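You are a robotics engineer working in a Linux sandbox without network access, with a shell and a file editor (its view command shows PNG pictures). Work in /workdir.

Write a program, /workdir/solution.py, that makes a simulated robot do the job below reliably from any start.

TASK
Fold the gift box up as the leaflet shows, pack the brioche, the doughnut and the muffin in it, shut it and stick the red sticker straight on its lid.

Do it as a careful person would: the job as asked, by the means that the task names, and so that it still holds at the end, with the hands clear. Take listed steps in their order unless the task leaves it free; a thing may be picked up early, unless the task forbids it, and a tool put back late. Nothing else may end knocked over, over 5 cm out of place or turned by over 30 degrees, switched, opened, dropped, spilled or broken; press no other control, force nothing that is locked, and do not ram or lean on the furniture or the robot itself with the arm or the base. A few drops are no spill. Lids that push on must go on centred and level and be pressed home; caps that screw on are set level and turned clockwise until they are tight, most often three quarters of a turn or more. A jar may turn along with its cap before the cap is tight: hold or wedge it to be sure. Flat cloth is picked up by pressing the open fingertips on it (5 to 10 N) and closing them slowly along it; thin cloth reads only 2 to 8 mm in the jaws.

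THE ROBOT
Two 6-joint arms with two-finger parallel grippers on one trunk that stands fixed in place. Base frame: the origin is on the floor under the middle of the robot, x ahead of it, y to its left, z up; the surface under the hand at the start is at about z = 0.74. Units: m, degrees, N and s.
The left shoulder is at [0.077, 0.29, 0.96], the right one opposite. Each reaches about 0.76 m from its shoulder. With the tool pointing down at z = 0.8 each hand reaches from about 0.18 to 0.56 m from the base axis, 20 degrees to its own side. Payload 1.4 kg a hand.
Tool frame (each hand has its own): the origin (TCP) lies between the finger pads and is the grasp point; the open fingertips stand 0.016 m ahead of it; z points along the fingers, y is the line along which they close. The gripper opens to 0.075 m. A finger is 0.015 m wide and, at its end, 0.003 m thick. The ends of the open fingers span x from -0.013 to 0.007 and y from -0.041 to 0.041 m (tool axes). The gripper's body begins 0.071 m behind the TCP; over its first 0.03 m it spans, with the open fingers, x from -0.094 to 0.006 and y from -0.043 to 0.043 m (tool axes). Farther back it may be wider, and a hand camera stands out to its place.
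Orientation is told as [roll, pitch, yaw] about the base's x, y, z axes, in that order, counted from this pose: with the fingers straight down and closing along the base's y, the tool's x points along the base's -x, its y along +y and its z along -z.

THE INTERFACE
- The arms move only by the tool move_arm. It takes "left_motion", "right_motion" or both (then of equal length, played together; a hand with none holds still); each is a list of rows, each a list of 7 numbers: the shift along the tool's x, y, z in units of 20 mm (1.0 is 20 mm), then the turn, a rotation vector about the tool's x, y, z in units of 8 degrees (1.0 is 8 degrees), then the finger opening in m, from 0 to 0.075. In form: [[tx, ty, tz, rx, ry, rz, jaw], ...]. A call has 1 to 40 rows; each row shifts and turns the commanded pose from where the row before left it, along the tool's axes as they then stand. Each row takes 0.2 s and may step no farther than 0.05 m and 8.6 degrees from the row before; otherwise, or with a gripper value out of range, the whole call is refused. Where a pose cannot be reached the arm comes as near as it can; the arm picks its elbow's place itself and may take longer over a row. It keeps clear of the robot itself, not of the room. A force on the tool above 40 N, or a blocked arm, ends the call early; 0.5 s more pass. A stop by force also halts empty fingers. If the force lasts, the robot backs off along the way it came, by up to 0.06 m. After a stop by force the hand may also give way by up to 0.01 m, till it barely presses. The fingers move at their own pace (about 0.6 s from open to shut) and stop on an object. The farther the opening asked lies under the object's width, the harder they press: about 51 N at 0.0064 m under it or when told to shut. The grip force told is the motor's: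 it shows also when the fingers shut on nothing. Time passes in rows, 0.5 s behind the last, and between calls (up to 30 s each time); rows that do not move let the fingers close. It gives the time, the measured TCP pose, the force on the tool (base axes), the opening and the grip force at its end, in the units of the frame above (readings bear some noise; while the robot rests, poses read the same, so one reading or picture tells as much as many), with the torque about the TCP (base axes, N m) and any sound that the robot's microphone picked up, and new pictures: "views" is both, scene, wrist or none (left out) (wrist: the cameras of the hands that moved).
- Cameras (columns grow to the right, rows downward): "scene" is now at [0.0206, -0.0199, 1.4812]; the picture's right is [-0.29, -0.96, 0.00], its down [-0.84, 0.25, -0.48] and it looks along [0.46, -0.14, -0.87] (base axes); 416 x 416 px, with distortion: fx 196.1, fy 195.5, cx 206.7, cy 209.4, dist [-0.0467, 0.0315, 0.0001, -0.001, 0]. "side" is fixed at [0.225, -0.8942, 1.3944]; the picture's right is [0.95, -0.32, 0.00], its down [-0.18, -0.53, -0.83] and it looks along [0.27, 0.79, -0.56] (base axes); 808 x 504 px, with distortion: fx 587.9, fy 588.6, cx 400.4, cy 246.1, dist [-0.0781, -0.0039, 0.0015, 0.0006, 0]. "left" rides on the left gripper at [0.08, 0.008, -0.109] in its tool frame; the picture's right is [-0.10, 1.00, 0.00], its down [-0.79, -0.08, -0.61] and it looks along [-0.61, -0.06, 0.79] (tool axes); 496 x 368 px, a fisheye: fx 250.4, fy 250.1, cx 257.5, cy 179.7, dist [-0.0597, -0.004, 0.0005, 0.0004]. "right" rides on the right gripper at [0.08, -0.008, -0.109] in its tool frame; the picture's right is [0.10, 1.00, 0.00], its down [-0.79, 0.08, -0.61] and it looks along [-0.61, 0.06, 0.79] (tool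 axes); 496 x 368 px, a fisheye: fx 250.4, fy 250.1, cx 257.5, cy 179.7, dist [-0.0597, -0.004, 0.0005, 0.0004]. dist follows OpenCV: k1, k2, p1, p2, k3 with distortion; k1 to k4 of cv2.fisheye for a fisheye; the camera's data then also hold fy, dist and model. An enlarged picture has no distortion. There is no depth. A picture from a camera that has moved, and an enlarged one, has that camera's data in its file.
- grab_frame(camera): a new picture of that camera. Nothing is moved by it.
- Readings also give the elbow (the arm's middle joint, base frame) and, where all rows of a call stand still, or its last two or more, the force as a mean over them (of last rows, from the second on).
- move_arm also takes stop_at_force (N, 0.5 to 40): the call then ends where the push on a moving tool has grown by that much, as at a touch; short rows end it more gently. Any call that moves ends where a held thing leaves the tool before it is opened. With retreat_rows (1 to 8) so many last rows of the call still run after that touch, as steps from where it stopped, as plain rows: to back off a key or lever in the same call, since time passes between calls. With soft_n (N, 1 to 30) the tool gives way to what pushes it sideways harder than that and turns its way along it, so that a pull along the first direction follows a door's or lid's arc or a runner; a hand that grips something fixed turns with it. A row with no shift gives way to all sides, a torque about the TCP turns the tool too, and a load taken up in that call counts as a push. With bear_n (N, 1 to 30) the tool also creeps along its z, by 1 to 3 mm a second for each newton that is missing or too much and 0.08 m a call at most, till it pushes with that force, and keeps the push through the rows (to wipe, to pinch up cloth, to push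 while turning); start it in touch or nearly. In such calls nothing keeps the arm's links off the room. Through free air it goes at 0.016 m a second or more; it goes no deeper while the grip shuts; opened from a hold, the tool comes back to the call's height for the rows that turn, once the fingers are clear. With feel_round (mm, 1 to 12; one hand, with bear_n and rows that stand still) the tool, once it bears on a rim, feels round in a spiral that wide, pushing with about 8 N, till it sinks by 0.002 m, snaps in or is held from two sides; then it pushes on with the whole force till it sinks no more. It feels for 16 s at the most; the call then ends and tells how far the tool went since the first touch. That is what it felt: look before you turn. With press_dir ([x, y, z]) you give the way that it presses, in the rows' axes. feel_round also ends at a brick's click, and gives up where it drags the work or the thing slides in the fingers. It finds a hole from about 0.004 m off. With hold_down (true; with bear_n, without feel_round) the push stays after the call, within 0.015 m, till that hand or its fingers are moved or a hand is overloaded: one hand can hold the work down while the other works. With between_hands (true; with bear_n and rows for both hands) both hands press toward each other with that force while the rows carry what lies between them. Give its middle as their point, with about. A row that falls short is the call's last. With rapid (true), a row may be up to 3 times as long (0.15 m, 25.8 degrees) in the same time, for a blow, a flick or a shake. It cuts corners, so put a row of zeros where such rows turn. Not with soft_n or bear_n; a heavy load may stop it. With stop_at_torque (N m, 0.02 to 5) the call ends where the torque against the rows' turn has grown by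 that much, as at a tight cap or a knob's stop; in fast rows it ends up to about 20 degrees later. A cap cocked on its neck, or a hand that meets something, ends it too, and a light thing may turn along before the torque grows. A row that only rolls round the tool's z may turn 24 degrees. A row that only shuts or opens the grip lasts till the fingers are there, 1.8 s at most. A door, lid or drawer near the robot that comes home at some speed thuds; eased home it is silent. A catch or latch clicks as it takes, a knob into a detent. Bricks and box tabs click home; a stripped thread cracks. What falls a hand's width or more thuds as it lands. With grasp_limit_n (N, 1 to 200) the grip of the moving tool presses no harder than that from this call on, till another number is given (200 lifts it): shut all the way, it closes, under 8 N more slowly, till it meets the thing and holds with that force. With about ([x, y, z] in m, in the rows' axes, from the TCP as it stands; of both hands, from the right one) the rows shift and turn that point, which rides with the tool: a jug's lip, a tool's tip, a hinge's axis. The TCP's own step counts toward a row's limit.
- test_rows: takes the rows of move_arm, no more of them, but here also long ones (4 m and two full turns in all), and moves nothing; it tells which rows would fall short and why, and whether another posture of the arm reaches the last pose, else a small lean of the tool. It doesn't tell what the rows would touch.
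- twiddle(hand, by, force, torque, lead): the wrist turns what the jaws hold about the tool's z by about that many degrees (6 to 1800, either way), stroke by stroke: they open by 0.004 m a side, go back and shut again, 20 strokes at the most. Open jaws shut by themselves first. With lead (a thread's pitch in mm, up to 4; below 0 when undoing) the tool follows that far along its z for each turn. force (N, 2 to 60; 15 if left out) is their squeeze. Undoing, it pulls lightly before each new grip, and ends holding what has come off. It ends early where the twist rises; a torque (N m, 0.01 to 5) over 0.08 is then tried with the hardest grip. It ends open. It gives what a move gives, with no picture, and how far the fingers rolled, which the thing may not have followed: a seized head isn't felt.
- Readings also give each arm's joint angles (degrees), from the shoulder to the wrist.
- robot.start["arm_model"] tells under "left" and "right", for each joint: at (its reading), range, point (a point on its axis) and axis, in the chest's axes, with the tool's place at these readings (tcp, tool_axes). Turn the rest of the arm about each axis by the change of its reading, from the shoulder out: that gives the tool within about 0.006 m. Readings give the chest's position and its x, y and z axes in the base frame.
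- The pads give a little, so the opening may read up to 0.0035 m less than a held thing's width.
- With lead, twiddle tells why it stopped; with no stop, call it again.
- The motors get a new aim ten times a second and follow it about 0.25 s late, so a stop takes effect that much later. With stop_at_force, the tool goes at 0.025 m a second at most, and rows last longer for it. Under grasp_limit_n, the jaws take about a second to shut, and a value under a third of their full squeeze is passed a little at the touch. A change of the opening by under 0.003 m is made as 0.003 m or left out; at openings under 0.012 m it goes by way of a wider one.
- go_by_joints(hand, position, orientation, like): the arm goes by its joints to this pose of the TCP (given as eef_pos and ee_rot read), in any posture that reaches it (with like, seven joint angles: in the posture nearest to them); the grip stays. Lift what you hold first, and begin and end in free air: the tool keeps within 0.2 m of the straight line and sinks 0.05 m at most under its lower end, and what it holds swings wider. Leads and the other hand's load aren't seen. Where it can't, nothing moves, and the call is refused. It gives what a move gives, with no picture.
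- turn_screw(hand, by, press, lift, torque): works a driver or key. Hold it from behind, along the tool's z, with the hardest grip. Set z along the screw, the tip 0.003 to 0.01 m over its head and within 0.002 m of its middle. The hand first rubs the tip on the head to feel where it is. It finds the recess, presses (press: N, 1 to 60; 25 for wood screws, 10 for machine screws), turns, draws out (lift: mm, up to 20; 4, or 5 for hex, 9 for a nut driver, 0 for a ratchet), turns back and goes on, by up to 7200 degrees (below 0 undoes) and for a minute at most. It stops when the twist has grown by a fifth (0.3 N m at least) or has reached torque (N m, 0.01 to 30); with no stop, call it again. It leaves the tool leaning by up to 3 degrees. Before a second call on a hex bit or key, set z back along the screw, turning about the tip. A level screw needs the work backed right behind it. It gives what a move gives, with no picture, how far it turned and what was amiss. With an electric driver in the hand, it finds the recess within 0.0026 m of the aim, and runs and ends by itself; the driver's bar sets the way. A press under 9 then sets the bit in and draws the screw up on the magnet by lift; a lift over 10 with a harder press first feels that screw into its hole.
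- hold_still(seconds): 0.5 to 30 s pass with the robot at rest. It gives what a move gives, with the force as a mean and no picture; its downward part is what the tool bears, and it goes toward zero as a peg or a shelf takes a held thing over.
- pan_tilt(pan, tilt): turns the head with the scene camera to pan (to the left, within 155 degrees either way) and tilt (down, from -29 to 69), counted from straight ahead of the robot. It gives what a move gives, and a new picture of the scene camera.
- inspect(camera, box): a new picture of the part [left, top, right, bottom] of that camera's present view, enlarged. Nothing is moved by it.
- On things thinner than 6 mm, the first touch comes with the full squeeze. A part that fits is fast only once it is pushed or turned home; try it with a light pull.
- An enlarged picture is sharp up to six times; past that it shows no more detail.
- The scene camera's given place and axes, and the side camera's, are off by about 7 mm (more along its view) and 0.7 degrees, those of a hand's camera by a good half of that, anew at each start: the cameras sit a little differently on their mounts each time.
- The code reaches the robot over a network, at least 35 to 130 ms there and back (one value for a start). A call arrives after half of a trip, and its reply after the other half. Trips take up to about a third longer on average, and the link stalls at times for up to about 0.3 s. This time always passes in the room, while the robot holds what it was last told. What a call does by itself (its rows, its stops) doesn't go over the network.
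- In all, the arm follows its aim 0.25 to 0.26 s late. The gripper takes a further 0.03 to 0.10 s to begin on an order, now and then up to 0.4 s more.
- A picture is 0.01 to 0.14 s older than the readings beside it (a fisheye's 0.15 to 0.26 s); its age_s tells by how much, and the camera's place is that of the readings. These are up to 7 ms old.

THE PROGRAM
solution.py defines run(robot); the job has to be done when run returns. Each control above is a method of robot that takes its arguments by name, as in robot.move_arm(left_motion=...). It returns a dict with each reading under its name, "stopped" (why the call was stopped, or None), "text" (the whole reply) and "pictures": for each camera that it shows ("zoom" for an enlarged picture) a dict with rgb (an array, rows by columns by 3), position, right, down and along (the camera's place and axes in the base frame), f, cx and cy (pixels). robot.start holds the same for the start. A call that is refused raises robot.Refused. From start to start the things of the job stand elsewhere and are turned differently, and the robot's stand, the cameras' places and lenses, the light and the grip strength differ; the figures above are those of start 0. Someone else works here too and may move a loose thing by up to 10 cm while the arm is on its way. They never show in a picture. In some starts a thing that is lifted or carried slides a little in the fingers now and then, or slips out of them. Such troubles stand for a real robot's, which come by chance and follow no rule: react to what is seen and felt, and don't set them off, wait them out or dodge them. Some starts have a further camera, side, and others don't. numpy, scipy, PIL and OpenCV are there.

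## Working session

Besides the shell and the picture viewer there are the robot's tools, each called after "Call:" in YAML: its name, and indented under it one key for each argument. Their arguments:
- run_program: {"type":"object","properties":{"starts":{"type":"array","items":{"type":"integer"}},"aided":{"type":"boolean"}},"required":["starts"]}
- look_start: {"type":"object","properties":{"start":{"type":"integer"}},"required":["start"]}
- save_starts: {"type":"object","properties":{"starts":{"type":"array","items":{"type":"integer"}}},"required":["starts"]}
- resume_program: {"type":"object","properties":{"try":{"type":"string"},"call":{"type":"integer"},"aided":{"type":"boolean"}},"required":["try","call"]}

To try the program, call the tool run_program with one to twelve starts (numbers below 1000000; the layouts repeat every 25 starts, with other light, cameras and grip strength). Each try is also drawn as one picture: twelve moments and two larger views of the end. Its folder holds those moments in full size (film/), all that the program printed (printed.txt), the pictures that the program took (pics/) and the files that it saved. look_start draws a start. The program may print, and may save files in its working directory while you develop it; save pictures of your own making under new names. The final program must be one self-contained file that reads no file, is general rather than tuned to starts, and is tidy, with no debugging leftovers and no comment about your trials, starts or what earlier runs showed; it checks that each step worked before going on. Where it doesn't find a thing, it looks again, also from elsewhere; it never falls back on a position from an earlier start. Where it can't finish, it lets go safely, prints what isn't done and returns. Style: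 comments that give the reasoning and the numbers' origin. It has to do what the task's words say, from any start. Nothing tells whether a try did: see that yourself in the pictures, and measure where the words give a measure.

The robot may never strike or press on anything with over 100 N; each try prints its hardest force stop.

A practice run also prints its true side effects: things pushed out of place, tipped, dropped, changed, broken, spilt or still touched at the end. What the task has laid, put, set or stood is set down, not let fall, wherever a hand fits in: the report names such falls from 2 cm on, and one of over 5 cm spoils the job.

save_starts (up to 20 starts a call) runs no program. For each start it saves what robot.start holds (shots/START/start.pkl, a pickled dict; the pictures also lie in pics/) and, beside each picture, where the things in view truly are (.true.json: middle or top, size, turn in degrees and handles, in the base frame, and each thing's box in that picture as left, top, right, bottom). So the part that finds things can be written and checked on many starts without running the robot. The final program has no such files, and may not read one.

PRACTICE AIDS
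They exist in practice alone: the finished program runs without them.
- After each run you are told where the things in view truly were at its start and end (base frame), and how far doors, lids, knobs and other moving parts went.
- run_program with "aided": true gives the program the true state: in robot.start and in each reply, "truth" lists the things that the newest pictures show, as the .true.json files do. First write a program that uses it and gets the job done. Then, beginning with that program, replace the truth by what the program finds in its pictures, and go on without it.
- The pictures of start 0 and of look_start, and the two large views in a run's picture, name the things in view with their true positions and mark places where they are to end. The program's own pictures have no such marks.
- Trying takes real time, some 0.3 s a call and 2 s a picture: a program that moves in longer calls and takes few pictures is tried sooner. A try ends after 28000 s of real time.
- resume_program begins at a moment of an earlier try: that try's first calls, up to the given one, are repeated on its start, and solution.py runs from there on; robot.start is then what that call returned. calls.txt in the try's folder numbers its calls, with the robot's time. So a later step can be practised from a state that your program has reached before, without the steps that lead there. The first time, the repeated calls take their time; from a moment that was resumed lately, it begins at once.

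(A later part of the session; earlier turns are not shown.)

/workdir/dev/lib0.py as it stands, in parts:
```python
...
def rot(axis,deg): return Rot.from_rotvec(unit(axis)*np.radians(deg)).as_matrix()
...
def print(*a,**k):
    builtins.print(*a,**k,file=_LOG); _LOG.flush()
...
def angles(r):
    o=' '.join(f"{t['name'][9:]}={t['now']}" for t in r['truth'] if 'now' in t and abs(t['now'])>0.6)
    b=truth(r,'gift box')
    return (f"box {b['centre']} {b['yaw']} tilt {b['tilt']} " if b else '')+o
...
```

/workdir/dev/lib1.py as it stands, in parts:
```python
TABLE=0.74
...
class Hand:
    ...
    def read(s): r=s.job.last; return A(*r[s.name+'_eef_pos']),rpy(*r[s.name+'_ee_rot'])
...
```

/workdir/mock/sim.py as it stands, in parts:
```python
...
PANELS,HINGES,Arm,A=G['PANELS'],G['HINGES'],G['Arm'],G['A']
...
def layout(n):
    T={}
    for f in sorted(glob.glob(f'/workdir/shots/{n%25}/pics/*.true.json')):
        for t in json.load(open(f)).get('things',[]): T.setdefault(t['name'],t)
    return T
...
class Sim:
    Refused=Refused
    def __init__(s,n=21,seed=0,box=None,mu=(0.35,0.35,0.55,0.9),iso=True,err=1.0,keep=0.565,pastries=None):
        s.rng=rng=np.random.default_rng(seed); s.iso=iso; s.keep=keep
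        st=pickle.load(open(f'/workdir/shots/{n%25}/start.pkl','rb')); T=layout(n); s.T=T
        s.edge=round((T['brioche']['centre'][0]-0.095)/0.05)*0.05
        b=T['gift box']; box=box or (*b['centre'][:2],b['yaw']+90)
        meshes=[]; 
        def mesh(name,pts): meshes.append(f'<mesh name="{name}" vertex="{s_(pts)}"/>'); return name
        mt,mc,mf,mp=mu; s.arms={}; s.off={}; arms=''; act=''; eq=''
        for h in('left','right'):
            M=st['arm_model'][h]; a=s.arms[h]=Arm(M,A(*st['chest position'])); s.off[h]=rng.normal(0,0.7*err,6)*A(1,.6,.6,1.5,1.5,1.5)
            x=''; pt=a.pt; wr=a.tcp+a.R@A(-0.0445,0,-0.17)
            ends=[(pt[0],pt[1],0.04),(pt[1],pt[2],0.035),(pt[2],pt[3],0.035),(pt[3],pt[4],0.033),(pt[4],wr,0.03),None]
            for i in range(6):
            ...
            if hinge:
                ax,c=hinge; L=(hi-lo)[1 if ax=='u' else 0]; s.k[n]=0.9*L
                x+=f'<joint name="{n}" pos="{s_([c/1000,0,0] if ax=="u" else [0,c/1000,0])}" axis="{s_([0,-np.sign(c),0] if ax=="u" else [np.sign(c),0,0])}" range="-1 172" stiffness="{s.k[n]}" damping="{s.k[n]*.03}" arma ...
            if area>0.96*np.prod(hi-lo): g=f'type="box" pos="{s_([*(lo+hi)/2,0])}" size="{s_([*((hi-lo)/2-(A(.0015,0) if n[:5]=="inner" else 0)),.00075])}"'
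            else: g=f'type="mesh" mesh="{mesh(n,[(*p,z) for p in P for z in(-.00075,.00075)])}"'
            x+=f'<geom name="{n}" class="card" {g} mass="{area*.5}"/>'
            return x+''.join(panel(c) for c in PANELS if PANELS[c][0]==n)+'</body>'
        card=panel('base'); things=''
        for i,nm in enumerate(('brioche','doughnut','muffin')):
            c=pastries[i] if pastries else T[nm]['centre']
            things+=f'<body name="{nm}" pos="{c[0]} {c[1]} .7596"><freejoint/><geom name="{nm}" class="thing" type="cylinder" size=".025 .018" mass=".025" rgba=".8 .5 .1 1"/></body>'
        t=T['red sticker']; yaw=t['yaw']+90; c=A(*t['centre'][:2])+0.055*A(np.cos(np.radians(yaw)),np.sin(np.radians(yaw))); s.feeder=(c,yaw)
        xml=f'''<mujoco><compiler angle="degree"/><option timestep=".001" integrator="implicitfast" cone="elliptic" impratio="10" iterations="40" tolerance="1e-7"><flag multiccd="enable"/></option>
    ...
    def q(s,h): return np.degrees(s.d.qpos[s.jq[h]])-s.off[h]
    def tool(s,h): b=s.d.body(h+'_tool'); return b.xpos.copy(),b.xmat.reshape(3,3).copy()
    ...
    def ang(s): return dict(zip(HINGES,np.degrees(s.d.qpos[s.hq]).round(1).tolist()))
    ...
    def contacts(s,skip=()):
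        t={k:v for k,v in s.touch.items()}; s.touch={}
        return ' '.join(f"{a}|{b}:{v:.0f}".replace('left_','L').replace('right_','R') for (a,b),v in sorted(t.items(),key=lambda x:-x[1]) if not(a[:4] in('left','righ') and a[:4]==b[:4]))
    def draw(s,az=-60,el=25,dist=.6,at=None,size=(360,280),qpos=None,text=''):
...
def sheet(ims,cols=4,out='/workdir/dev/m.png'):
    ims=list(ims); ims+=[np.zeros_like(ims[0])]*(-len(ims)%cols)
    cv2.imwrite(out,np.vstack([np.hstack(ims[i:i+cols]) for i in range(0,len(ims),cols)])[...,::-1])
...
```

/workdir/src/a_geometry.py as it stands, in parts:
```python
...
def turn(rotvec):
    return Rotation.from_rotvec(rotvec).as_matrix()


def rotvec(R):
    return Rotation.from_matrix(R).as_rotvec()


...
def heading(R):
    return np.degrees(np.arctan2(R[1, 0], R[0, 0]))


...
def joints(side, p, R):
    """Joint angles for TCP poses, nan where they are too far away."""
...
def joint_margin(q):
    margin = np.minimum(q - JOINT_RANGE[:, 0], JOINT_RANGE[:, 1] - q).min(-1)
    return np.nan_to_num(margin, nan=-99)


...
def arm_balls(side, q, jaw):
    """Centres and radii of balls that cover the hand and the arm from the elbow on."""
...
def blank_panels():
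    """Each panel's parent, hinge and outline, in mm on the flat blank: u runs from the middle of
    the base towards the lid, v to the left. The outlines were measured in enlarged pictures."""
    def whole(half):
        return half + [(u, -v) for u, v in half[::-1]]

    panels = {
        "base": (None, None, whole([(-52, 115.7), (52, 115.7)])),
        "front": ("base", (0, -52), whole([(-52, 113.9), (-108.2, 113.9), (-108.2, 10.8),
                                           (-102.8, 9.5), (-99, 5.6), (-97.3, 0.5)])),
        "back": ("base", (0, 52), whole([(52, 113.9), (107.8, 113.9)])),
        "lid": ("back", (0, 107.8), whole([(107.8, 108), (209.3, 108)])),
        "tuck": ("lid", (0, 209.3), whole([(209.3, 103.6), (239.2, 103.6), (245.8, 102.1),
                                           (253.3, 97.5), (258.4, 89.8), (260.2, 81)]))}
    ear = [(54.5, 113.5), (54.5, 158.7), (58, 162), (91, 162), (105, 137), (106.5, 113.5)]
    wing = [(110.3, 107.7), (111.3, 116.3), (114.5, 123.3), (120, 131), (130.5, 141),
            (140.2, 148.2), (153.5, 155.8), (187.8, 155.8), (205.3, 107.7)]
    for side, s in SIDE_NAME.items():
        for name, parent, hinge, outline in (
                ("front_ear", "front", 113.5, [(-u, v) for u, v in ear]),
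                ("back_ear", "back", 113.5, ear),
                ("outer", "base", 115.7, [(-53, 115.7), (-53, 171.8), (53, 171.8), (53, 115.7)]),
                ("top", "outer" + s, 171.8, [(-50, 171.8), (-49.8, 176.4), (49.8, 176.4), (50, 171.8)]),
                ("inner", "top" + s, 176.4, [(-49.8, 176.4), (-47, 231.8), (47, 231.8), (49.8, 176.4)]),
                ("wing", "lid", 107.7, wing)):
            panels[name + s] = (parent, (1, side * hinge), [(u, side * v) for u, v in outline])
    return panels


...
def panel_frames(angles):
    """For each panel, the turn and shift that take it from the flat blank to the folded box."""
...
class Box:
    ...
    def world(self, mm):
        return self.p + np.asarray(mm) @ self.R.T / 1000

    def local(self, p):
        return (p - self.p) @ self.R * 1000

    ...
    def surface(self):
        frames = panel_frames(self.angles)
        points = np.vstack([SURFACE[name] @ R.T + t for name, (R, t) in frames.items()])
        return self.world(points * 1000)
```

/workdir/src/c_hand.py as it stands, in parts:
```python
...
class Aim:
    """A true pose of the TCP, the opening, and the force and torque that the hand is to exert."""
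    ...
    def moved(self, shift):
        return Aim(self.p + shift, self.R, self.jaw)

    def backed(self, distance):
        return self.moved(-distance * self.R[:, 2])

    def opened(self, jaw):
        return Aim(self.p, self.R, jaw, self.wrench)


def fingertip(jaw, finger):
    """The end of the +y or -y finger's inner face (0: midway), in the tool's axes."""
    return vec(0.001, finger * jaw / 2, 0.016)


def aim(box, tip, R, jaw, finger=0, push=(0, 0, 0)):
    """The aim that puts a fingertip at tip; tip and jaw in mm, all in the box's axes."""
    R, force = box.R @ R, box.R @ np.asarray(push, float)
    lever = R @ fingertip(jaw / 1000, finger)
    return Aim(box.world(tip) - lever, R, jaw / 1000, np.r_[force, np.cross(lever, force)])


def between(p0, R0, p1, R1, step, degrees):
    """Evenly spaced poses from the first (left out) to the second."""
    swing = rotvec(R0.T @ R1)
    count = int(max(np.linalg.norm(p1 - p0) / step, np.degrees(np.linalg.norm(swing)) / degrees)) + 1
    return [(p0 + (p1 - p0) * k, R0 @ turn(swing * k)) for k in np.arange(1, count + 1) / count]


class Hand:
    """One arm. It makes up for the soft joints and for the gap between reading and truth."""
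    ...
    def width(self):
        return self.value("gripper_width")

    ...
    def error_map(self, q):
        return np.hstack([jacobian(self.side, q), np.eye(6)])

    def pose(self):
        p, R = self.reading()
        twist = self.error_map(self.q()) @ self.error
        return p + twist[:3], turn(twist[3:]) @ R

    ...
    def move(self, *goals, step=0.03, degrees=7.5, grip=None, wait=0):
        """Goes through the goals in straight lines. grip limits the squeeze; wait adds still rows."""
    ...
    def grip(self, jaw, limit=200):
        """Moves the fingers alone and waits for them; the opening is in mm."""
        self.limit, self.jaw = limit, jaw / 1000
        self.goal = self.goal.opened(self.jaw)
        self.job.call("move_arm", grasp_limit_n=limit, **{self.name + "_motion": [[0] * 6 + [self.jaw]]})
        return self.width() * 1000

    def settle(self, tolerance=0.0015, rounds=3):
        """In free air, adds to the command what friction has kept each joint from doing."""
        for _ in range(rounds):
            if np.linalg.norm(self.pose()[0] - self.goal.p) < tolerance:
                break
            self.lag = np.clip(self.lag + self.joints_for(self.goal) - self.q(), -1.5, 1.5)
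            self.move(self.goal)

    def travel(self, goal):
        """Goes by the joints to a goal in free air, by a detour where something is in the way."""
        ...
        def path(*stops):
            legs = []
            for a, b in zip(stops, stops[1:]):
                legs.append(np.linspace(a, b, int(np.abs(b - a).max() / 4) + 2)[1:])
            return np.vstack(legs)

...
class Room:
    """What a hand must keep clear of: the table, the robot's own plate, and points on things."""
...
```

```bash
cd /workdir && python3 - <<'E'
import re
s=open('src/c_hand.py').read()
a=s.index('def aim(box'); b=s.index('def between')
s=s[:a]+'''def aim(box, tip, R, jaw, finger=0, push=(0, 0, 0), at=None):
    """The aim that puts a fingertip at tip and pushes there (or at another point). Places and the
    opening are in mm, the push in N, all in the box's axes."""
    R, force = box.R @ R, box.R @ np.asarray(push, float)
    p = box.world(tip) - R @ fingertip(jaw / 1000, finger)
    lever = box.world(tip if at is None else at) - p
    return Aim(p, R, jaw / 1000, np.r_[force, np.cross(lever, force)])


'''+s[b:]
open('src/c_hand.py','w').write(s)
E
cat > src/d_fold.py <<'E'


# ---------------------------------------------------------------- the moves, as aims in the box's axes

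def pinch_aim(box, side, inner, angle, roll, press, reach=None):
    """One fingertip on the base at u = inner, the other finger against the front wall at this angle."""
    edge = box.on("front", -108.2, 0, front=angle)
    jaw = reach or (inner - edge[0]) * cos(roll) + edge[2] * sin(roll)
    R = tool(sin(roll) * U + cos(roll) * W, side * U)
    return aim(box, (inner, 35 * side, 1.5), R, jaw, side, -press * W)


def tipping_aim(box, side, tip_up, front, jaw=0, press=0):
    """The front wall in the jaws, while the base is tipped up about the back crease."""
    hinge, tipped = 52 * U, rot(V, tip_up)
    wall = panel_frames({"front": front})["front"][0]
    R = tipped @ wall @ tool(-cos(35) * U + sin(35) * side * V, side * W)
    tip = hinge + tipped @ (box.on("front", -76, 45 * side, front=front) - hinge)
    return aim(box, tip, R, jaw, 0, -press * W, at=hinge + 20 * U)


class Folding:
    def approach(self, hand, goal, *hinges, back=0.03):
        """Travels to just short of the goal, checks there where the hand truly is, and goes on."""
        hand.travel(goal.backed(back))
        self.look(hand, *hinges)

    def lift_front(self, hand):
        box, side = self.box, hand.side
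        now = box.angles["front"]
        edge = box.on("front", -108.2, 0)
        roll = np.degrees(np.arcsin(np.clip((edge[2] - 7) / 75, 0, 0.4)))
        inner = edge[0] - 5 + 75 * cos(roll)
        start = pinch_aim(box, side, inner, now, roll, 0, 75)
        self.approach(hand, start)
        hand.move(start.backed(0.006))
        hand.settle()
        self.look(hand)
        if now < 4:
            hand.move(aim(box, (inner - 37.5, 35 * side, 1), box.R.T @ start.R, 75, 0, -18 * W), step=0.01)
            hand.grip(0, 12)
            self.note("shut", hand)
            for a in (8, 16, 24):
                hand.move(pinch_aim(box, side, inner, a, 0.8 * a, 20).opened(0), step=0.01)
                self.note(a, hand)
        else:
            hand.move(pinch_aim(box, side, inner, now, roll, 20, 75), step=0.01)
            for a in np.arange(now, 110, 12):
                goal = pinch_aim(box, side, inner, a, min(32, roll + 0.8 * (a - now)), 20)
                hand.move(goal.opened(goal.jaw - 0.004), step=0.01, grip=14)
                self.note(a, hand)
        hand.grip(min(75, hand.width() * 1000 + 45))
        hand.move(hand.goal.moved(0.06 * W).opened(0.075))

    def fold_back(self, hand):
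        box, side, other = self.box, hand.side, self.hands[-hand.side]
        pin = lambda press: aim(box, (88, -95 * side, 1.5), tool(W - 0.2 * side * V, -side * U), 0, 0, -press * W)
        front = max(box.angles["front"], 65)
        start = tipping_aim(box, side, 0, front, 50)
        self.approach(hand, start, back=0.05)
        hand.move(start)
        hand.settle()
        self.approach(other, pin(0))
        other.move(pin(0), pin(20), step=0.01)
        hand.grip(0)
        self.note("grasped", hand)
        for a in (25, 50, 75):
            hand.move(tipping_aim(box, side, a, front * (1 - a / 110), press=a / 10), step=0.015)
            self.note(a, hand)
        other.move(pin(0), pin(0).moved(0.03 * W), pin(0).moved(box.R @ vec(0.02, -0.12 * side, 0.1)))
        self.park(other)
        for a in (90, 110, 130, 150):
            hand.move(tipping_aim(box, side, a, max(0, front * (1 - a / 110)), press=8), step=0.015)
            self.note(a, hand)
        self.call("hold_still", seconds=6)
        self.note("held", hand)
        for a in (130, 110, 90, 70, 45, 20, 0):
            hand.move(tipping_aim(box, side, a, max(0, 80 * (1 - a / 110)), press=5 if a > 80 else 0), step=0.02)
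            self.note(a, hand)
        hand.grip(60)
        hand.move(hand.goal.backed(0.06))
E
cat > src/e_job.py <<'E'


# ---------------------------------------------------------------- the job

class Job(Folding):
    def __init__(self, robot):
        self.robot, self.state = robot, robot.start
        self.hands = {side: Hand(self, side) for side in (1, -1)}
        self.box, self.pastries, self.feeder = None, [], None

    def call(self, name, **arguments):
        reply = getattr(self.robot, name)(**arguments)
        if "left_eef_pos" in reply:
            self.state = reply
        return reply

    def room(self, hand):
        other = self.hands[-hand.side]
        return Room(np.vstack([self.box.surface(), self.obstacles()]), arm_balls(other.side, other.q(), other.jaw))

    def park(self, hand):
        hand.travel(Aim(vec(0.29, 0.36 * hand.side, 0.95), tool(W - 0.3 * U, V), hand.jaw))

    def obstacles(self):
        return np.zeros((0, 3))
E
cat > mock/h.py <<'E'
"""harness: builds the solution module and replaces perception by the stand-in's truth"""
import sys,glob,pickle,time,importlib,os
sys.path.insert(0,'/workdir/mock'); os.environ['OMP_NUM_THREADS']='1'
open('/workdir/mock/sol.py','w').write(''.join(open(f).read() for f in sorted(glob.glob('/workdir/src/[a-z]_*.py'))))
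from sol import *
import sol
from sim import Sim,sheet
np.set_printoptions(precision=1,suppress=True,linewidth=200)
def long_(n):
    for a,b in(('fear','front_ear'),('bear','back_ear')): n=n.replace(a,b)
    return n[:-1]+{'L':'_left','R':'_right'}[n[-1]] if n[-1] in'LR' else n
class MJob(Job):
    quiet=False; noise=1.0; shots=[]; view=dict(az=-100,el=20,dist=.5)
    def survey(s,*hinges,**k):
        R,p=s.robot.box(); g=s.robot.rng
        s.box=Box(rot(W,heading(R)),vec(p[0],p[1],TABLE),{long_(k):v+g.normal(0,s.noise) for k,v in s.robot.ang().items()})
        s.tilt=np.degrees(np.arccos(min(1,R[2,2])))
    def look(s,h,*hinges,**k):
        g=s.robot.rng; R,p=s.robot.box(); tp,tR=s.robot.tool(h.name); E=s.box.R@R.T
        tp,tR=s.box.p+E@(tp-p)+g.normal(0,.001*s.noise,3),turn(g.normal(0,.006*s.noise,3))@E@tR; hp,hR=h.pose()
        H=h.error_map(h.q()); h.doubt[6:,6:]+=np.diag(np.r_[[.004]*3,[.01]*3]**2)
        K=h.doubt@H.T@np.linalg.inv(H@h.doubt@H.T+np.diag(np.r_[[.0005]*3,[.003]*3]**2))
        h.error=h.error+K@np.r_[tp-hp,rotvec(tR@hR.T)]; h.doubt=h.doubt-K@H@h.doubt
        a={long_(k):v for k,v in s.robot.ang().items()}
        for n in hinges: s.box.angles[n]=a[n]+g.normal(0,s.noise)
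    def note(s,tag,h=None):
        if s.quiet: return
        R,p=s.robot.box(); a=' '.join(f'{k}={v:.0f}' for k,v in s.robot.ang().items() if abs(v)>2.5)
        t=''
        if h: tp,tR=s.robot.tool(h.name); t=f'err{(s.box.R.T@(tp-h.goal.p)*1000).round(0)} w={h.width()*1000:.0f} F{(s.box.R.T@h.force()).round(0)}'
        print(f'{s.robot.d.time:.0f}',tag if isinstance(tag,str) else round(tag),t,'box',s.box.local(p).round(0),np.degrees(rotvec(s.box.R.T@R)).round(0),a,'|',s.robot.contacts()[:s.nc])
        s.robot.film.append((str(tag)[:12],s.robot.d.qpos.copy(),s.box.world((0,0,50)),heading(s.box.R)))
    nc=90
def new(n=21,seed=0,**k):
    j=MJob(Sim(n,seed,**k)); j.survey(); return j
def save(j,name): j.robot.film=[]; pickle.dump(j,open(f'/workdir/mock/{name}.pkl','wb'))
def load(name): return pickle.load(open(f'/workdir/mock/{name}.pkl','rb'))
def film(j,n=12,az=-100,el=20,dist=.5,cols=4,pick=None,off=(0,0,0)):
    F=j.robot.film; idx=pick or np.unique(np.linspace(0,len(F)-1,n).round().astype(int))
    sheet([j.robot.draw(az+F[i][3],el,dist,F[i][2]+rot(W,F[i][3])@vec(*off),(320,240),F[i][1],F[i][0]) for i in idx],cols)
E
cat > mock/t1.py <<'E'
from h import *
j=new(21,box=(0.42,-0.08,35)); L,R=j.hands[1],j.hands[-1]
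try:
    j.park(R)
    for k in range(3):
        if j.box.angles['front']>42: break
        j.lift_front(L); j.note('rest'); j.survey()
    save(j,'s1')
    j.fold_back(L); j.note('rest'); j.survey()
except Trouble as e: print(e); j.note('X')
film(j)
E
cd mock && time python3 t1.py
```

```text
9 shut err[-5.  1. -0.] w=59 F[-2.  1. 19.] box [-1.  0. -0.] [-0. -0.  0.]  | base|Lfp0:20 Lfm0|table:14 front|Lpadm:13 feeder|innerR:0
10 8 err[-9.  1. -0.] w=53 F[-3. 27. 20.] box [-1.  0. -0.] [-0. -0.  0.] front=8 | base|Lfp0:27 front|Lpadm:15 front|Lfp0:14 front|Lpadp:3 feeder|innerR:0
10 16 err[-9.  1. -1.] w=53 F[-5. 34. 19.] box [-1.  0. -0.] [-0. -0.  0.] front=15 | front|Lfp0:17 front|Lpadm:15 front|Lpadp:5 base|Lfp0:1 feeder|innerR:0
the left hand cannot reach
10 X  box [-1.  0. -0.] [-0. -0.  0.] front=15 | 
real	0m4.676s
user	0m4.095s
sys	0m0.145s
```

```bash
cd /workdir && for d in runs/01[4-9]* runs/02[0-1]*; do grep -l PINCH $d/log.txt; done 2>/dev/null; d=$(grep -l PINCH runs/*/log.txt | tail -1); grep -A9 PINCH $d | cut -c1-170 | head -24
cat > mock/feas.py <<'E'
from h import *
O=Box(np.eye(3),vec(0,0,TABLE))
def feas(aims,ths,xs=np.arange(.26,.52,.04),ys=np.arange(-.16,.17,.04),plate=True):
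    for th in ths:
        print('theta',th,' y:',' '.join('%5.2f'%y for y in ys))
        for x in xs:
            row=[]
            for y in ys:
                B=rot(W,th); m=[]
                for side,a in aims:
                    q=joints(side,B@a.p+vec(x,y,0),B@a.R); mm=float(joint_margin(q))
                    if plate and mm>-99:
                        c,r=arm_balls(side,q,a.jaw); o=np.abs(c-vec(0,0,.872))-vec(.15,.42,.028)
                        if (np.linalg.norm(np.maximum(o,0),axis=-1)-r).min()<.005: mm=-50
                    m.append(mm)
                k=int(np.argmin(m)); row.append('%3d%s'%(m[k],chr(97+k)+' ') if m[k]>0 else '  .'+(chr(97+k) if m[k]!=-50 else chr(65+k))+' ')
            print('   x=%.2f    '%x,' '.join(row))
if __name__=='__main__':
    aims=[(1,pinch_aim(O,1,-37,0,0,0,75)),(1,pinch_aim(O,1,-37,100,32,0)),(1,tipping_aim(O,1,0,65)),(1,tipping_aim(O,1,75,20)),(1,tipping_aim(O,1,150,0)),(-1,aim(O,(88,-95,1.5),tool(W-.2*V,-U),0))]
    feas(aims,(30,45,60,90))
E
cd mock && python3 feas.py
```

```text
runs/016_start21/log.txt
runs/017_start21/log.txt
PINCH (12, 24, 30) 10 35
  look right 201 410 d [ 1.4 -0.7  1.6] dp [ 3.7 -5.5  1.3] dR [-0.6  1.8 -0.8] {}
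  look right 184 408 d [-1.2 -0.8  0.9] dp [ 2.5 -6.3  2.2] dR [-0.6  1.8 -0.7] {}
down [ -76.5 -164.9    0.3] [-76.8 -90.5   1.9] 0.0744 0.0 [-2.1 -5.3 25.6] box [0.389, -0.005, 0.741] -88.0 
shut [ -76.6 -161.5    0.3] [-76.8 -91.2   1.9] 0.0703 8.0 [ 0.1  -4.63 26.65] box [0.389, -0.006, 0.741] -88.0 
12 [ -76.1 -147.2    8.3] [-76.7 -91.3   2.6] 0.0562 0.1 [ 0.4 -2.8 23. ] box [0.389, -0.006, 0.741] -88.0 
24 [ -74.7 -117.2    7.8] [-74.9 -97.    3.2] 0.0207 0.1 [-0.4  4.  18.4] box [0.389, -0.009, 0.741] -88.0 
30 [ -74.3 -108.7    5.6] [ -74.4 -101.2    3.3] 0.0078 0.0 [-1.7  3.2 13.6] box [0.39, -0.013, 0.741] -88.0 
open [ -73.3 -170.5   33.1] [ -75.4 -102.5    3. ] 0.0744 0.0 [ 0.77  0.1  19.26] box [0.39, -0.017, 0.741] -88.0 
up [ -75.7 -163.7   87.9] [-76.2 -93.7  60.7] 0.0751 0.0 [-0.1  0.  -0.8] box [0.39, -0.017, 0.741] -88.0 
theta 30  y: -0.16 -0.12 -0.08 -0.04  0.00  0.04  0.08  0.12  0.16
   x=0.26       .A    .A    .A    .A    .A    .A    .A    .A    .A 
   x=0.30       .a    .A    .A    .A    .A    .A    .A    .A    .f 
   x=0.34       .a    .C    .C    .C    .e    .e    .e    .e    .e 
   x=0.38       .a    .b    .e    .e    .e    .e    .e    .e    .e 
   x=0.42       .a    .a    .b    .e    .e    .e    .e    .e    .e 
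   x=0.46       .a    .a    .a    .b    .b    .e    .e    .e    .e 
   x=0.50       .a    .a    .a    .a    .b    .b    .b    .b    .e 
theta 45  y: -0.16 -0.12 -0.08 -0.04  0.00  0.04  0.08  0.12  0.16
   x=0.26       .a    .A    .A    .A    .A    .A    .A    .A    .f 
   x=0.30       .a    .A    .A    .A    .A    .A    .A    .f    .f 
   x=0.34       .a    .C    .C    .C    .C    .C    .f    .f    .f 
   x=0.38       .a    .a    9f   13f    .f    .f    .f    .f    .e 
   x=0.42       .a    .a    .a    .f    .f    .f    .e    .e    .e 
   x=0.46       .a    .a    .a    .b    .e    .e    .e    .e    .e 
   x=0.50       .a    .a    .a    .a    .b    .b    .e    .e    .e 
theta 60  y: -0.16 -0.12 -0.08 -0.04  0.00  0.04  0.08  0.12  0.16
   x=0.26       .a    .A    .A    .A    .A    .A    .A    .f    .f 
   x=0.30       .a    .A    .A    .A    .A    .A    .f    .f    .f 
   x=0.34       .a    .a    .C    .C    .C    .f    .f    .f    .f 
   x=0.38       .a    .a    .a    .f    .f    .f    .f    .f    .f 
   x=0.42       .a    .a    .a    .f    .f    .f    .f    .f    .f 
   x=0.46       .a    .a    .a    .a    .f    .f    .f    .f    .f 
   x=0.50       .a    .a    .a    .a    .a    .f    .f    .e    .e 
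theta 90  y: -0.16 -0.12 -0.08 -0.04  0.00  0.04  0.08  0.12  0.16
   x=0.26       .a    .a    .c    .A    .A    .A    .f    .f    .f 
   x=0.30       .a    .a    .c    .A    .A    .f    .f    .f    .f 
   x=0.34       .a    .a    .a    .C    .f    .f    .f    .f    .f 
   x=0.38       .a    .a    .a    .f    .f    .f    .f    .f    .f 
   x=0.42       .a    .a    .a    .a    .f    .f    .f    .f    .f 
   x=0.46       .a    .a    .a    .a    .a    .f    .f    .f    .f 
   x=0.50       .a    .a    .a    .a    .a    .a    .a    .f    .f 
```

```bash
cd /workdir && cat > dev/lay.py <<'E'
import sys; sys.path.insert(0,'/workdir/mock')
from h import *
from sim import layout
ims=[]; names=set()
for n in range(25):
    T=layout(n); names|=set(T); im=np.full((200,300,3),255,np.uint8)
    P=lambda p:np.round(np.stack([150-np.asarray(p)[...,1]*250,215-np.asarray(p)[...,0]*250],-1)).astype(np.int32)
    e=round((T['brioche']['centre'][0]-0.095)/0.05)*0.05; yl=T['brioche']['centre'][1]+0.08
    cv2.rectangle(im,tuple(P([e,yl]).tolist()),tuple(P([e+.6,-.6]).tolist()),(190,230,190),-1)
    cv2.line(im,tuple(P([e+.46,yl]).tolist()),tuple(P([e+.46,-.4]).tolist()),(120,120,120),1)
    cv2.rectangle(im,tuple(P([.15,.42]).tolist()),tuple(P([0,-.42]).tolist()),(90,90,90),-1)
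    b=T['gift box']; bx=Box(rot(W,b['yaw']+90),vec(*b['centre']))
    for k,(_,_,o) in PANELS.items(): cv2.fillPoly(im,[P(bx.world(np.c_[o,np.zeros(len(o))]))],(240,150,170) if k!='base' else (220,100,130))
    for k in('brioche','doughnut','muffin'): cv2.circle(im,tuple(P(T[k]['centre']).tolist()),6,(200,120,0),-1)
    s=T['red sticker']; F=Box(rot(W,s['yaw']+90),vec(*s['centre']))
    cv2.fillPoly(im,[P(F.world([(-12,-59,0),(108,-59,0),(108,59,0),(-12,59,0)]))],(50,50,70)); cv2.fillPoly(im,[P(F.world([(-35,-30,0),(35,-30,0),(35,30,0),(-35,30,0)]))],(230,0,0))
    for sg in(1,-1): cv2.circle(im,tuple(P([.06,.3*sg]).tolist()),120,(0,0,255),1)
    cv2.putText(im,str(n),(3,14),0,.5,(0,0,0)); cv2.rectangle(im,(0,0),(299,199),(0,0,0),1); ims.append(im)
sheet(ims,5); print([n for n in names if not n.startswith('gift box')])
E
python3 dev/lay.py
```

```text
['golden bun packet', 'green label clip', 'cocoa bun packet', 'muffin', 'doughnut', 'brioche', 'red sticker', 'sugared bun packet', 'label feeder']
```

View /workdir/dev/m.png

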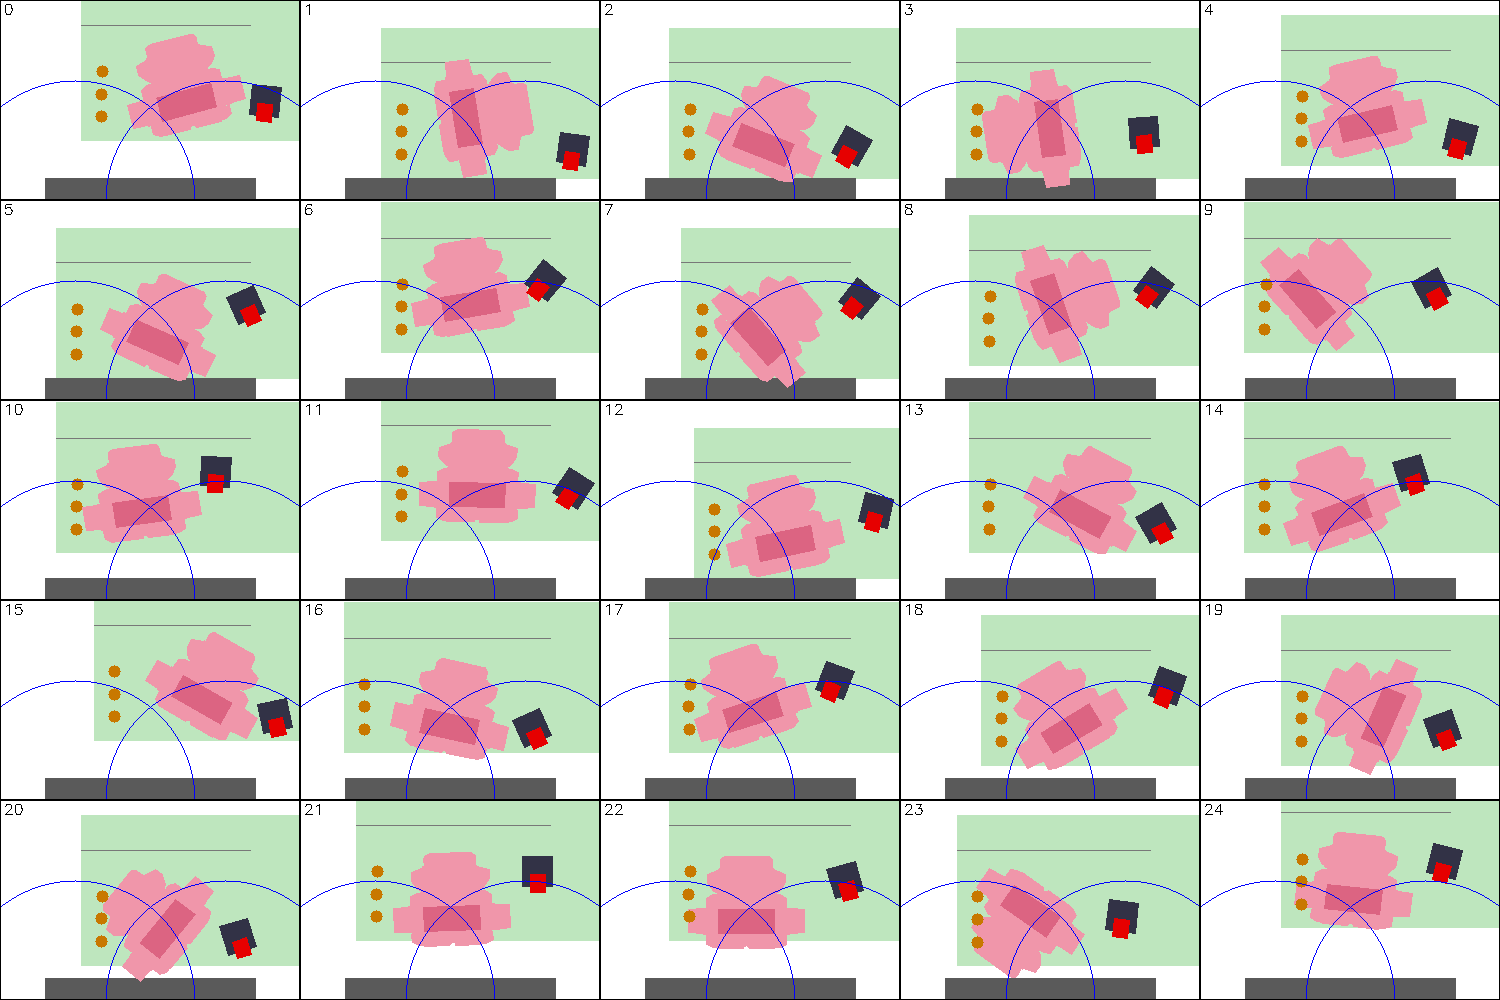

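```bash
cd /workdir/mock && cat > f2.py <<'E'
from feas import *
def tip(a,f,psi=45,v=85,side=1):
    hinge, tipped = 52 * U, rot(V, a); wall = panel_frames({"front": f})["front"][0]
    R = tipped @ wall @ tool(-cos(psi) * U + sin(psi) * side * V, side * W)
    return aim(O, hinge + tipped @ (O.on("front", -76, v * side, front=f) - hinge), R, 0)
def pin(): return aim(O,(88,-95,1.5),tool(W-.3*V,-U+.5*V),0)
def pn(a,roll,psi=15,v=70):
    edge = O.on("front", -108.2, 0, front=a); jaw=(-37 - edge[0]) * cos(roll) + edge[2] * sin(roll)
    return aim(O,(-37,v,1.5),tool(cos(psi)*(sin(roll)*U+cos(roll)*W)+sin(psi)*V,cos(roll)*U-sin(roll)*W),jaw,1)
print('S2'); feas([(1,pn(0,0)),(1,pn(100,30)),(1,tip(0,75)),(1,tip(75,25)),(-1,pin())],(-15,0,15,30),xs=np.arange(.30,.48,.04))
print('S3'); feas([(1,tip(90,10)),(1,tip(150,0))],(15,30,45),xs=np.arange(.26,.48,.04),ys=np.arange(-.2,.13,.04))
E
python3 f2.py
```

```text
S2
theta -15  y: -0.16 -0.12 -0.08 -0.04  0.00  0.04  0.08  0.12  0.16
   x=0.30       9b   17b   22b   21c   18c   17c   14c    .c    .c 
   x=0.34       .b    6b   13b   17b   20b   20d   13c    .c    .c 
   x=0.38       .b    .b    0b    7b   12b   12d    8d    .c    .c 
   x=0.42       .b    .b    .b    .b    0b    2d    .d    .d    .d 
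   x=0.46       .b    .b    .b    .b    .b    .b    .d    .d    .d 
theta 0  y: -0.16 -0.12 -0.08 -0.04  0.00  0.04  0.08  0.12  0.16
   x=0.30      29b   27c   19c   12c    6c    3c    2c    4c    4c 
   x=0.34      18b   25b   26c   19c   15c   11c   11c   13c    9c 
   x=0.38       .b   13b   19b   22b   23c   21c   20c   20e    .e 
   x=0.42       .b    .b    5b   12b   15b   17b    5e    .e    .e 
   x=0.46       .b    .b    .b    .b    .e    .e    .e    .e    .e 
theta 15  y: -0.16 -0.12 -0.08 -0.04  0.00  0.04  0.08  0.12  0.16
   x=0.30       .A    .A    .A    .A    .A    .A    .A    .A    .A 
   x=0.34      38b   33c   25c   17c   10c    4c    0c    .c    .e 
   x=0.38      26b   33b   30c   23c   17c   12c    .e    .e    .e 
   x=0.42       .b   22b   23e   14e    .e    .e    .e    .e    .e 
   x=0.46       .b    .b    .e    .e    .e    .e    .e    .e    .e 
theta 30  y: -0.16 -0.12 -0.08 -0.04  0.00  0.04  0.08  0.12  0.16
   x=0.30       .A    .A    .A    .A    .A    .A    .A    .e    .c 
   x=0.34       .C    .C    .C    .C    .C    .C    .e    .e    .e 
   x=0.38      27e   26e   24e   18e    .e    .e    .e    .e    .e 
   x=0.42      12e    1e    .e    .e    .e    .e    .e    .e    .e 
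   x=0.46       .b    .e    .e    .e    .e    .e    .e    .e    .e 
S3
theta 15  y: -0.20 -0.16 -0.12 -0.08 -0.04  0.00  0.04  0.08  0.12
   x=0.26      18b   18b   19b   11b    2b    .b    .b    .b    .b 
   x=0.30       .b    .b    .b    .b    .b    .b    .b    .b    .b 
   x=0.34       .b    .b    .b    .b    .b    .b    .b    .b    .b 
   x=0.38       .b    .b    .b    .b    .b    .b    .b    .b    .b 
   x=0.42       .b    .b    .b    .b    .b    .b    .b    .b    .b 
   x=0.46       .b    .b    .b    .b    .b    .b    .b    .b    .b 
theta 30  y: -0.20 -0.16 -0.12 -0.08 -0.04  0.00  0.04  0.08  0.12
   x=0.26      24b   21b   19b   18b   19b   21b   14b    4b    .b 
   x=0.30      22b   20b   19b   18b   19b   19b    7b    .b    .b 
   x=0.34      21b   20b   18b   18b   19b   10b    .b    .b    .b 
   x=0.38      21b   19b   18b   18b   10b    .b    .b    .b    .b 
   x=0.42       .b    .b    .b    .b    .b    .b    .b    .b    .b 
   x=0.46       .b    .b    .b    .b    .b    .b    .b    .b    .b 
theta 45  y: -0.20 -0.16 -0.12 -0.08 -0.04  0.00  0.04  0.08  0.12
   x=0.26       .A    .A    .A    .A    .A    .A    .A    .A    .A 
   x=0.30       .A    .A    .A    .A    .A    .A    .A    .A    .A 
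   x=0.34      31b   27b   23b   20b   19b   18b   20b   19b    7b 
   x=0.38      30b   26b   23b   20b   19b   18b   19b   15b    1b 
   x=0.42      28b   25b   22b   20b   19b   18b   19b    9b    .b 
   x=0.46      27b   24b   22b   20b   19b   18b   16b    .b    .b 
```

```bash
cd /workdir && python3 - <<'E'
s=open('src/d_fold.py').read()
s=s.replace("-cos(35) * U + sin(35) * side * V","-cos(45) * U + sin(45) * side * V").replace("-76, 45 * side","-76, 85 * side")
s=s.replace("35 * side","70 * side").replace("tool(W - 0.2 * side * V, -side * U)","tool(W - 0.3 * side * V, 0.5 * V - side * U)").replace('max(box.angles["front"], 65)','max(box.angles["front"], 75)')
open('src/d_fold.py','w').write(s)
s=open('mock/sim.py').read().replace("mu=(0.35,0.35,0.55,0.9)","mu=(0.35,0.35,0.8,0.9)"); open('mock/sim.py','w').write(s)
E
cd mock && sed -i 's/box=(0.42,-0.08,35)/box=(0.38,-0.06,30),edge=0.2/' t1.py && python3 - <<'E'
s=open('sim.py').read().replace("pastries=None):","pastries=None,edge=None):").replace("s.edge=round(","s.edge=edge or round("); open('sim.py','w').write(s)
E
time python3 t1.py
```

```text
9 shut err[-0. -0. -0.] w=68 F[-1. -2. 19.] box [-2. -0. -0.] [-0. -0.  0.]  | front|Lpadm:22 base|Lfp0:17 Lfm0|table:7
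10 8 err[-3. -0. -1.] w=68 F[-2.  4. 21.] box [-2. -0. -0.] [-0. -0.  0.] front=8 | base|Lfp0:22 front|Lpadm:13 Lfm0|table:1
10 16 err[-3. -0. -0.] w=67 F[-3.  7. 22.] box [-2. -0. -0.] [-0. -0.  0.] front=16 | base|Lfp0:21 front|Lpadm:14
11 24 err[-6. -1. -2.] w=53 F[-3.  5. 21.] box [ 2. -1. -0.] [-0. -0. -0.] front=20 | base|Lfp0:29 front|Lpadm:24 front|Lfp0:9 leaflet|tuck:0
14 rest  box [ 4. -1. -0.] [-0. -0. -1.] front=7 | front|Lfp0:23 leaflet|tuck:1
19 5 err[-2.  2. -1.] w=68 F[ 0. -5. 22.] box [-1.  0. -0.] [-0. -0.  0.] front=7 | base|Lfp0:22 front|Lpadm:7 leaflet|tuck:0
20 17 err[-2.  2. -1.] w=67 F[-2.  7. 22.] box [-1.  0. -0.] [-0. -0.  0.] front=18 | base|Lfp0:22 front|Lpadm:8 leaflet|tuck:0
21 29 err[-3.  2. -1.] w=65 F[-3.  8. 22.] box [-1.  0. -0.] [-0. -0.  0.] front=30 | base|Lfp0:19 front|Lpadm:7 leaflet|tuck:0
22 41 err[-3.  2. -0.] w=63 F[-4.  8. 22.] box [-1.  0. -0.] [-0. -0.  0.] front=42 | base|Lfp0:21 front|Lpadm:7 leaflet|tuck:0
23 53 err[-4.  2. -0.] w=60 F[-5.  9. 22.] box [ 1. -0. -0.] [-0. -0. -0.] front=44 | base|Lfp0:20 front|Lpadm:4 leaflet|tuck:0
24 65 err[-7.  1.  0.] w=55 F[-5.  9. 22.] box [ 5. -1. -0.] [-0. -0. -0.] front=40 lid=3 | base|Lfp0:19 front|Lpadm:7 leaflet|tuck:0
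24 77 err[-10.   1.   2.] w=53 F[-5.  8. 22.] box [ 6. -1. -0.] [-0. -0. -0.] front=39 lid=3 | front|Lpadm:20 front|Lfp0:13 front|Lpadp:6 leaflet|tuck:0
25 89 err[-13.   1.   5.] w=52 F[-7.  9. 23.] box [ 6. -1. -0.] [-0. -0. -0.] front=40 lid=3 | front|Lpadm:21 front|Lfp0:13 front|Lpadp:6 leaflet|tuck:0
26 101 err[-17.   1.   8.] w=52 F[-7.  9. 24.] box [ 6. -1. -0.] [-0. -0. -0.] front=40 lid=3 | front|Lpadm:21 front|Lfp0:13 front|Lpadp:6 leaflet|tuck:1
29 rest  box [14.  1. -0.] [-0. -0. -2.] front=19 back=3 lid=4 | base|Lfp0:26 front|Lfp0:9 leaflet|tuck:1
34 20 err[-1. -1. -0.] w=68 F[-1.  5. 22.] box [ 1. -0. -0.] [-0. -0. -0.] front=19 back=3 lid=4 tuck=3 | base|Lfp0:21 front|Lpadm:19 leaflet|tuck:1
35 32 err[-1. -1. -0.] w=66 F[-3.  9. 22.] box [ 1. -0. -0.] [-0. -0. -0.] front=30 back=3 lid=4 tuck=3 | base|Lfp0:20 front|Lpadm:13 leaflet|tuck:0
36 44 err[-2. -1. -0.] w=64 F[-4.  9. 22.] box [ 1. -0. -0.] [-0. -0. -0.] front=42 back=3 lid=4 tuck=3 | base|Lfp0:21 front|Lpadm:12 leaflet|tuck:0
37 56 err[-3. -2.  0.] w=61 F[-5.  9. 22.] box [ 3. -1. -0.] [-0. -0. -0.] front=44 back=4 lid=5 tuck=3 | base|Lfp0:20 front|Lpadm:4 leaflet|tuck:1
38 68 err[-6. -2.  0.] w=55 F[-6. 10. 22.] box [ 6. -1. -0.] [-0. -0. -0.] front=40 back=4 lid=6 tuck=3 | base|Lfp0:47 front|Lpadm:15 leaflet|tuck:0
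39 80 err[-10.  -2.   2.] w=53 F[-6. 10. 22.] box [ 8. -1. -0.] [-0. -0. -1.] front=39 back=5 lid=6 tuck=3 | front|Lpadm:20 front|Lfp0:13 front|Lpadp:6 leaflet|tuck:0
39 92 err[-13.  -2.   5.] w=52 F[-7. 10. 23.] box [ 8. -1. -0.] [-0. -0. -1.] front=39 back=5 lid=6 tuck=3 | front|Lpadm:21 front|Lfp0:13 front|Lpadp:6 leaflet|tuck:0
40 104 err[-18.  -2.   8.] w=52 F[-8. 10. 24.] box [ 8. -1. -0.] [-0. -0. -1.] front=40 back=5 lid=6 tuck=3 | front|Lpadm:21 front|Lfp0:13 front|Lpadp:6 leaflet|tuck:1
43 rest  box [-2.  9. -0.] [-0. -0. -2.] front=20 lid=3 | base|Lfp0:25 front|Lfp0:18 front|Lpadm:3 leaflet|tuck:1Traceback (most recent call last):
  File "/workdir/mock/t1.py", line 8, in <module>
    save(j,'s1')
    ~~~~^^^^^^^^
  File "/workdir/mock/h.py", line 36, in save
    def save(j,name): j.robot.film=[]; pickle.dump(j,open(f'/workdir/mock/{name}.pkl','wb'))
                                       ~~~~~~~~~~~^^^^^^^^^^^^^^^^^^^^^^^^^^^^^^^^^^^^^^^^^^
_pickle.PicklingError: Can't pickle <class 'Arm'>: attribute lookup Arm on builtins failed

real	0m9.938s
user	0m9.644s
sys	0m0.155s
```

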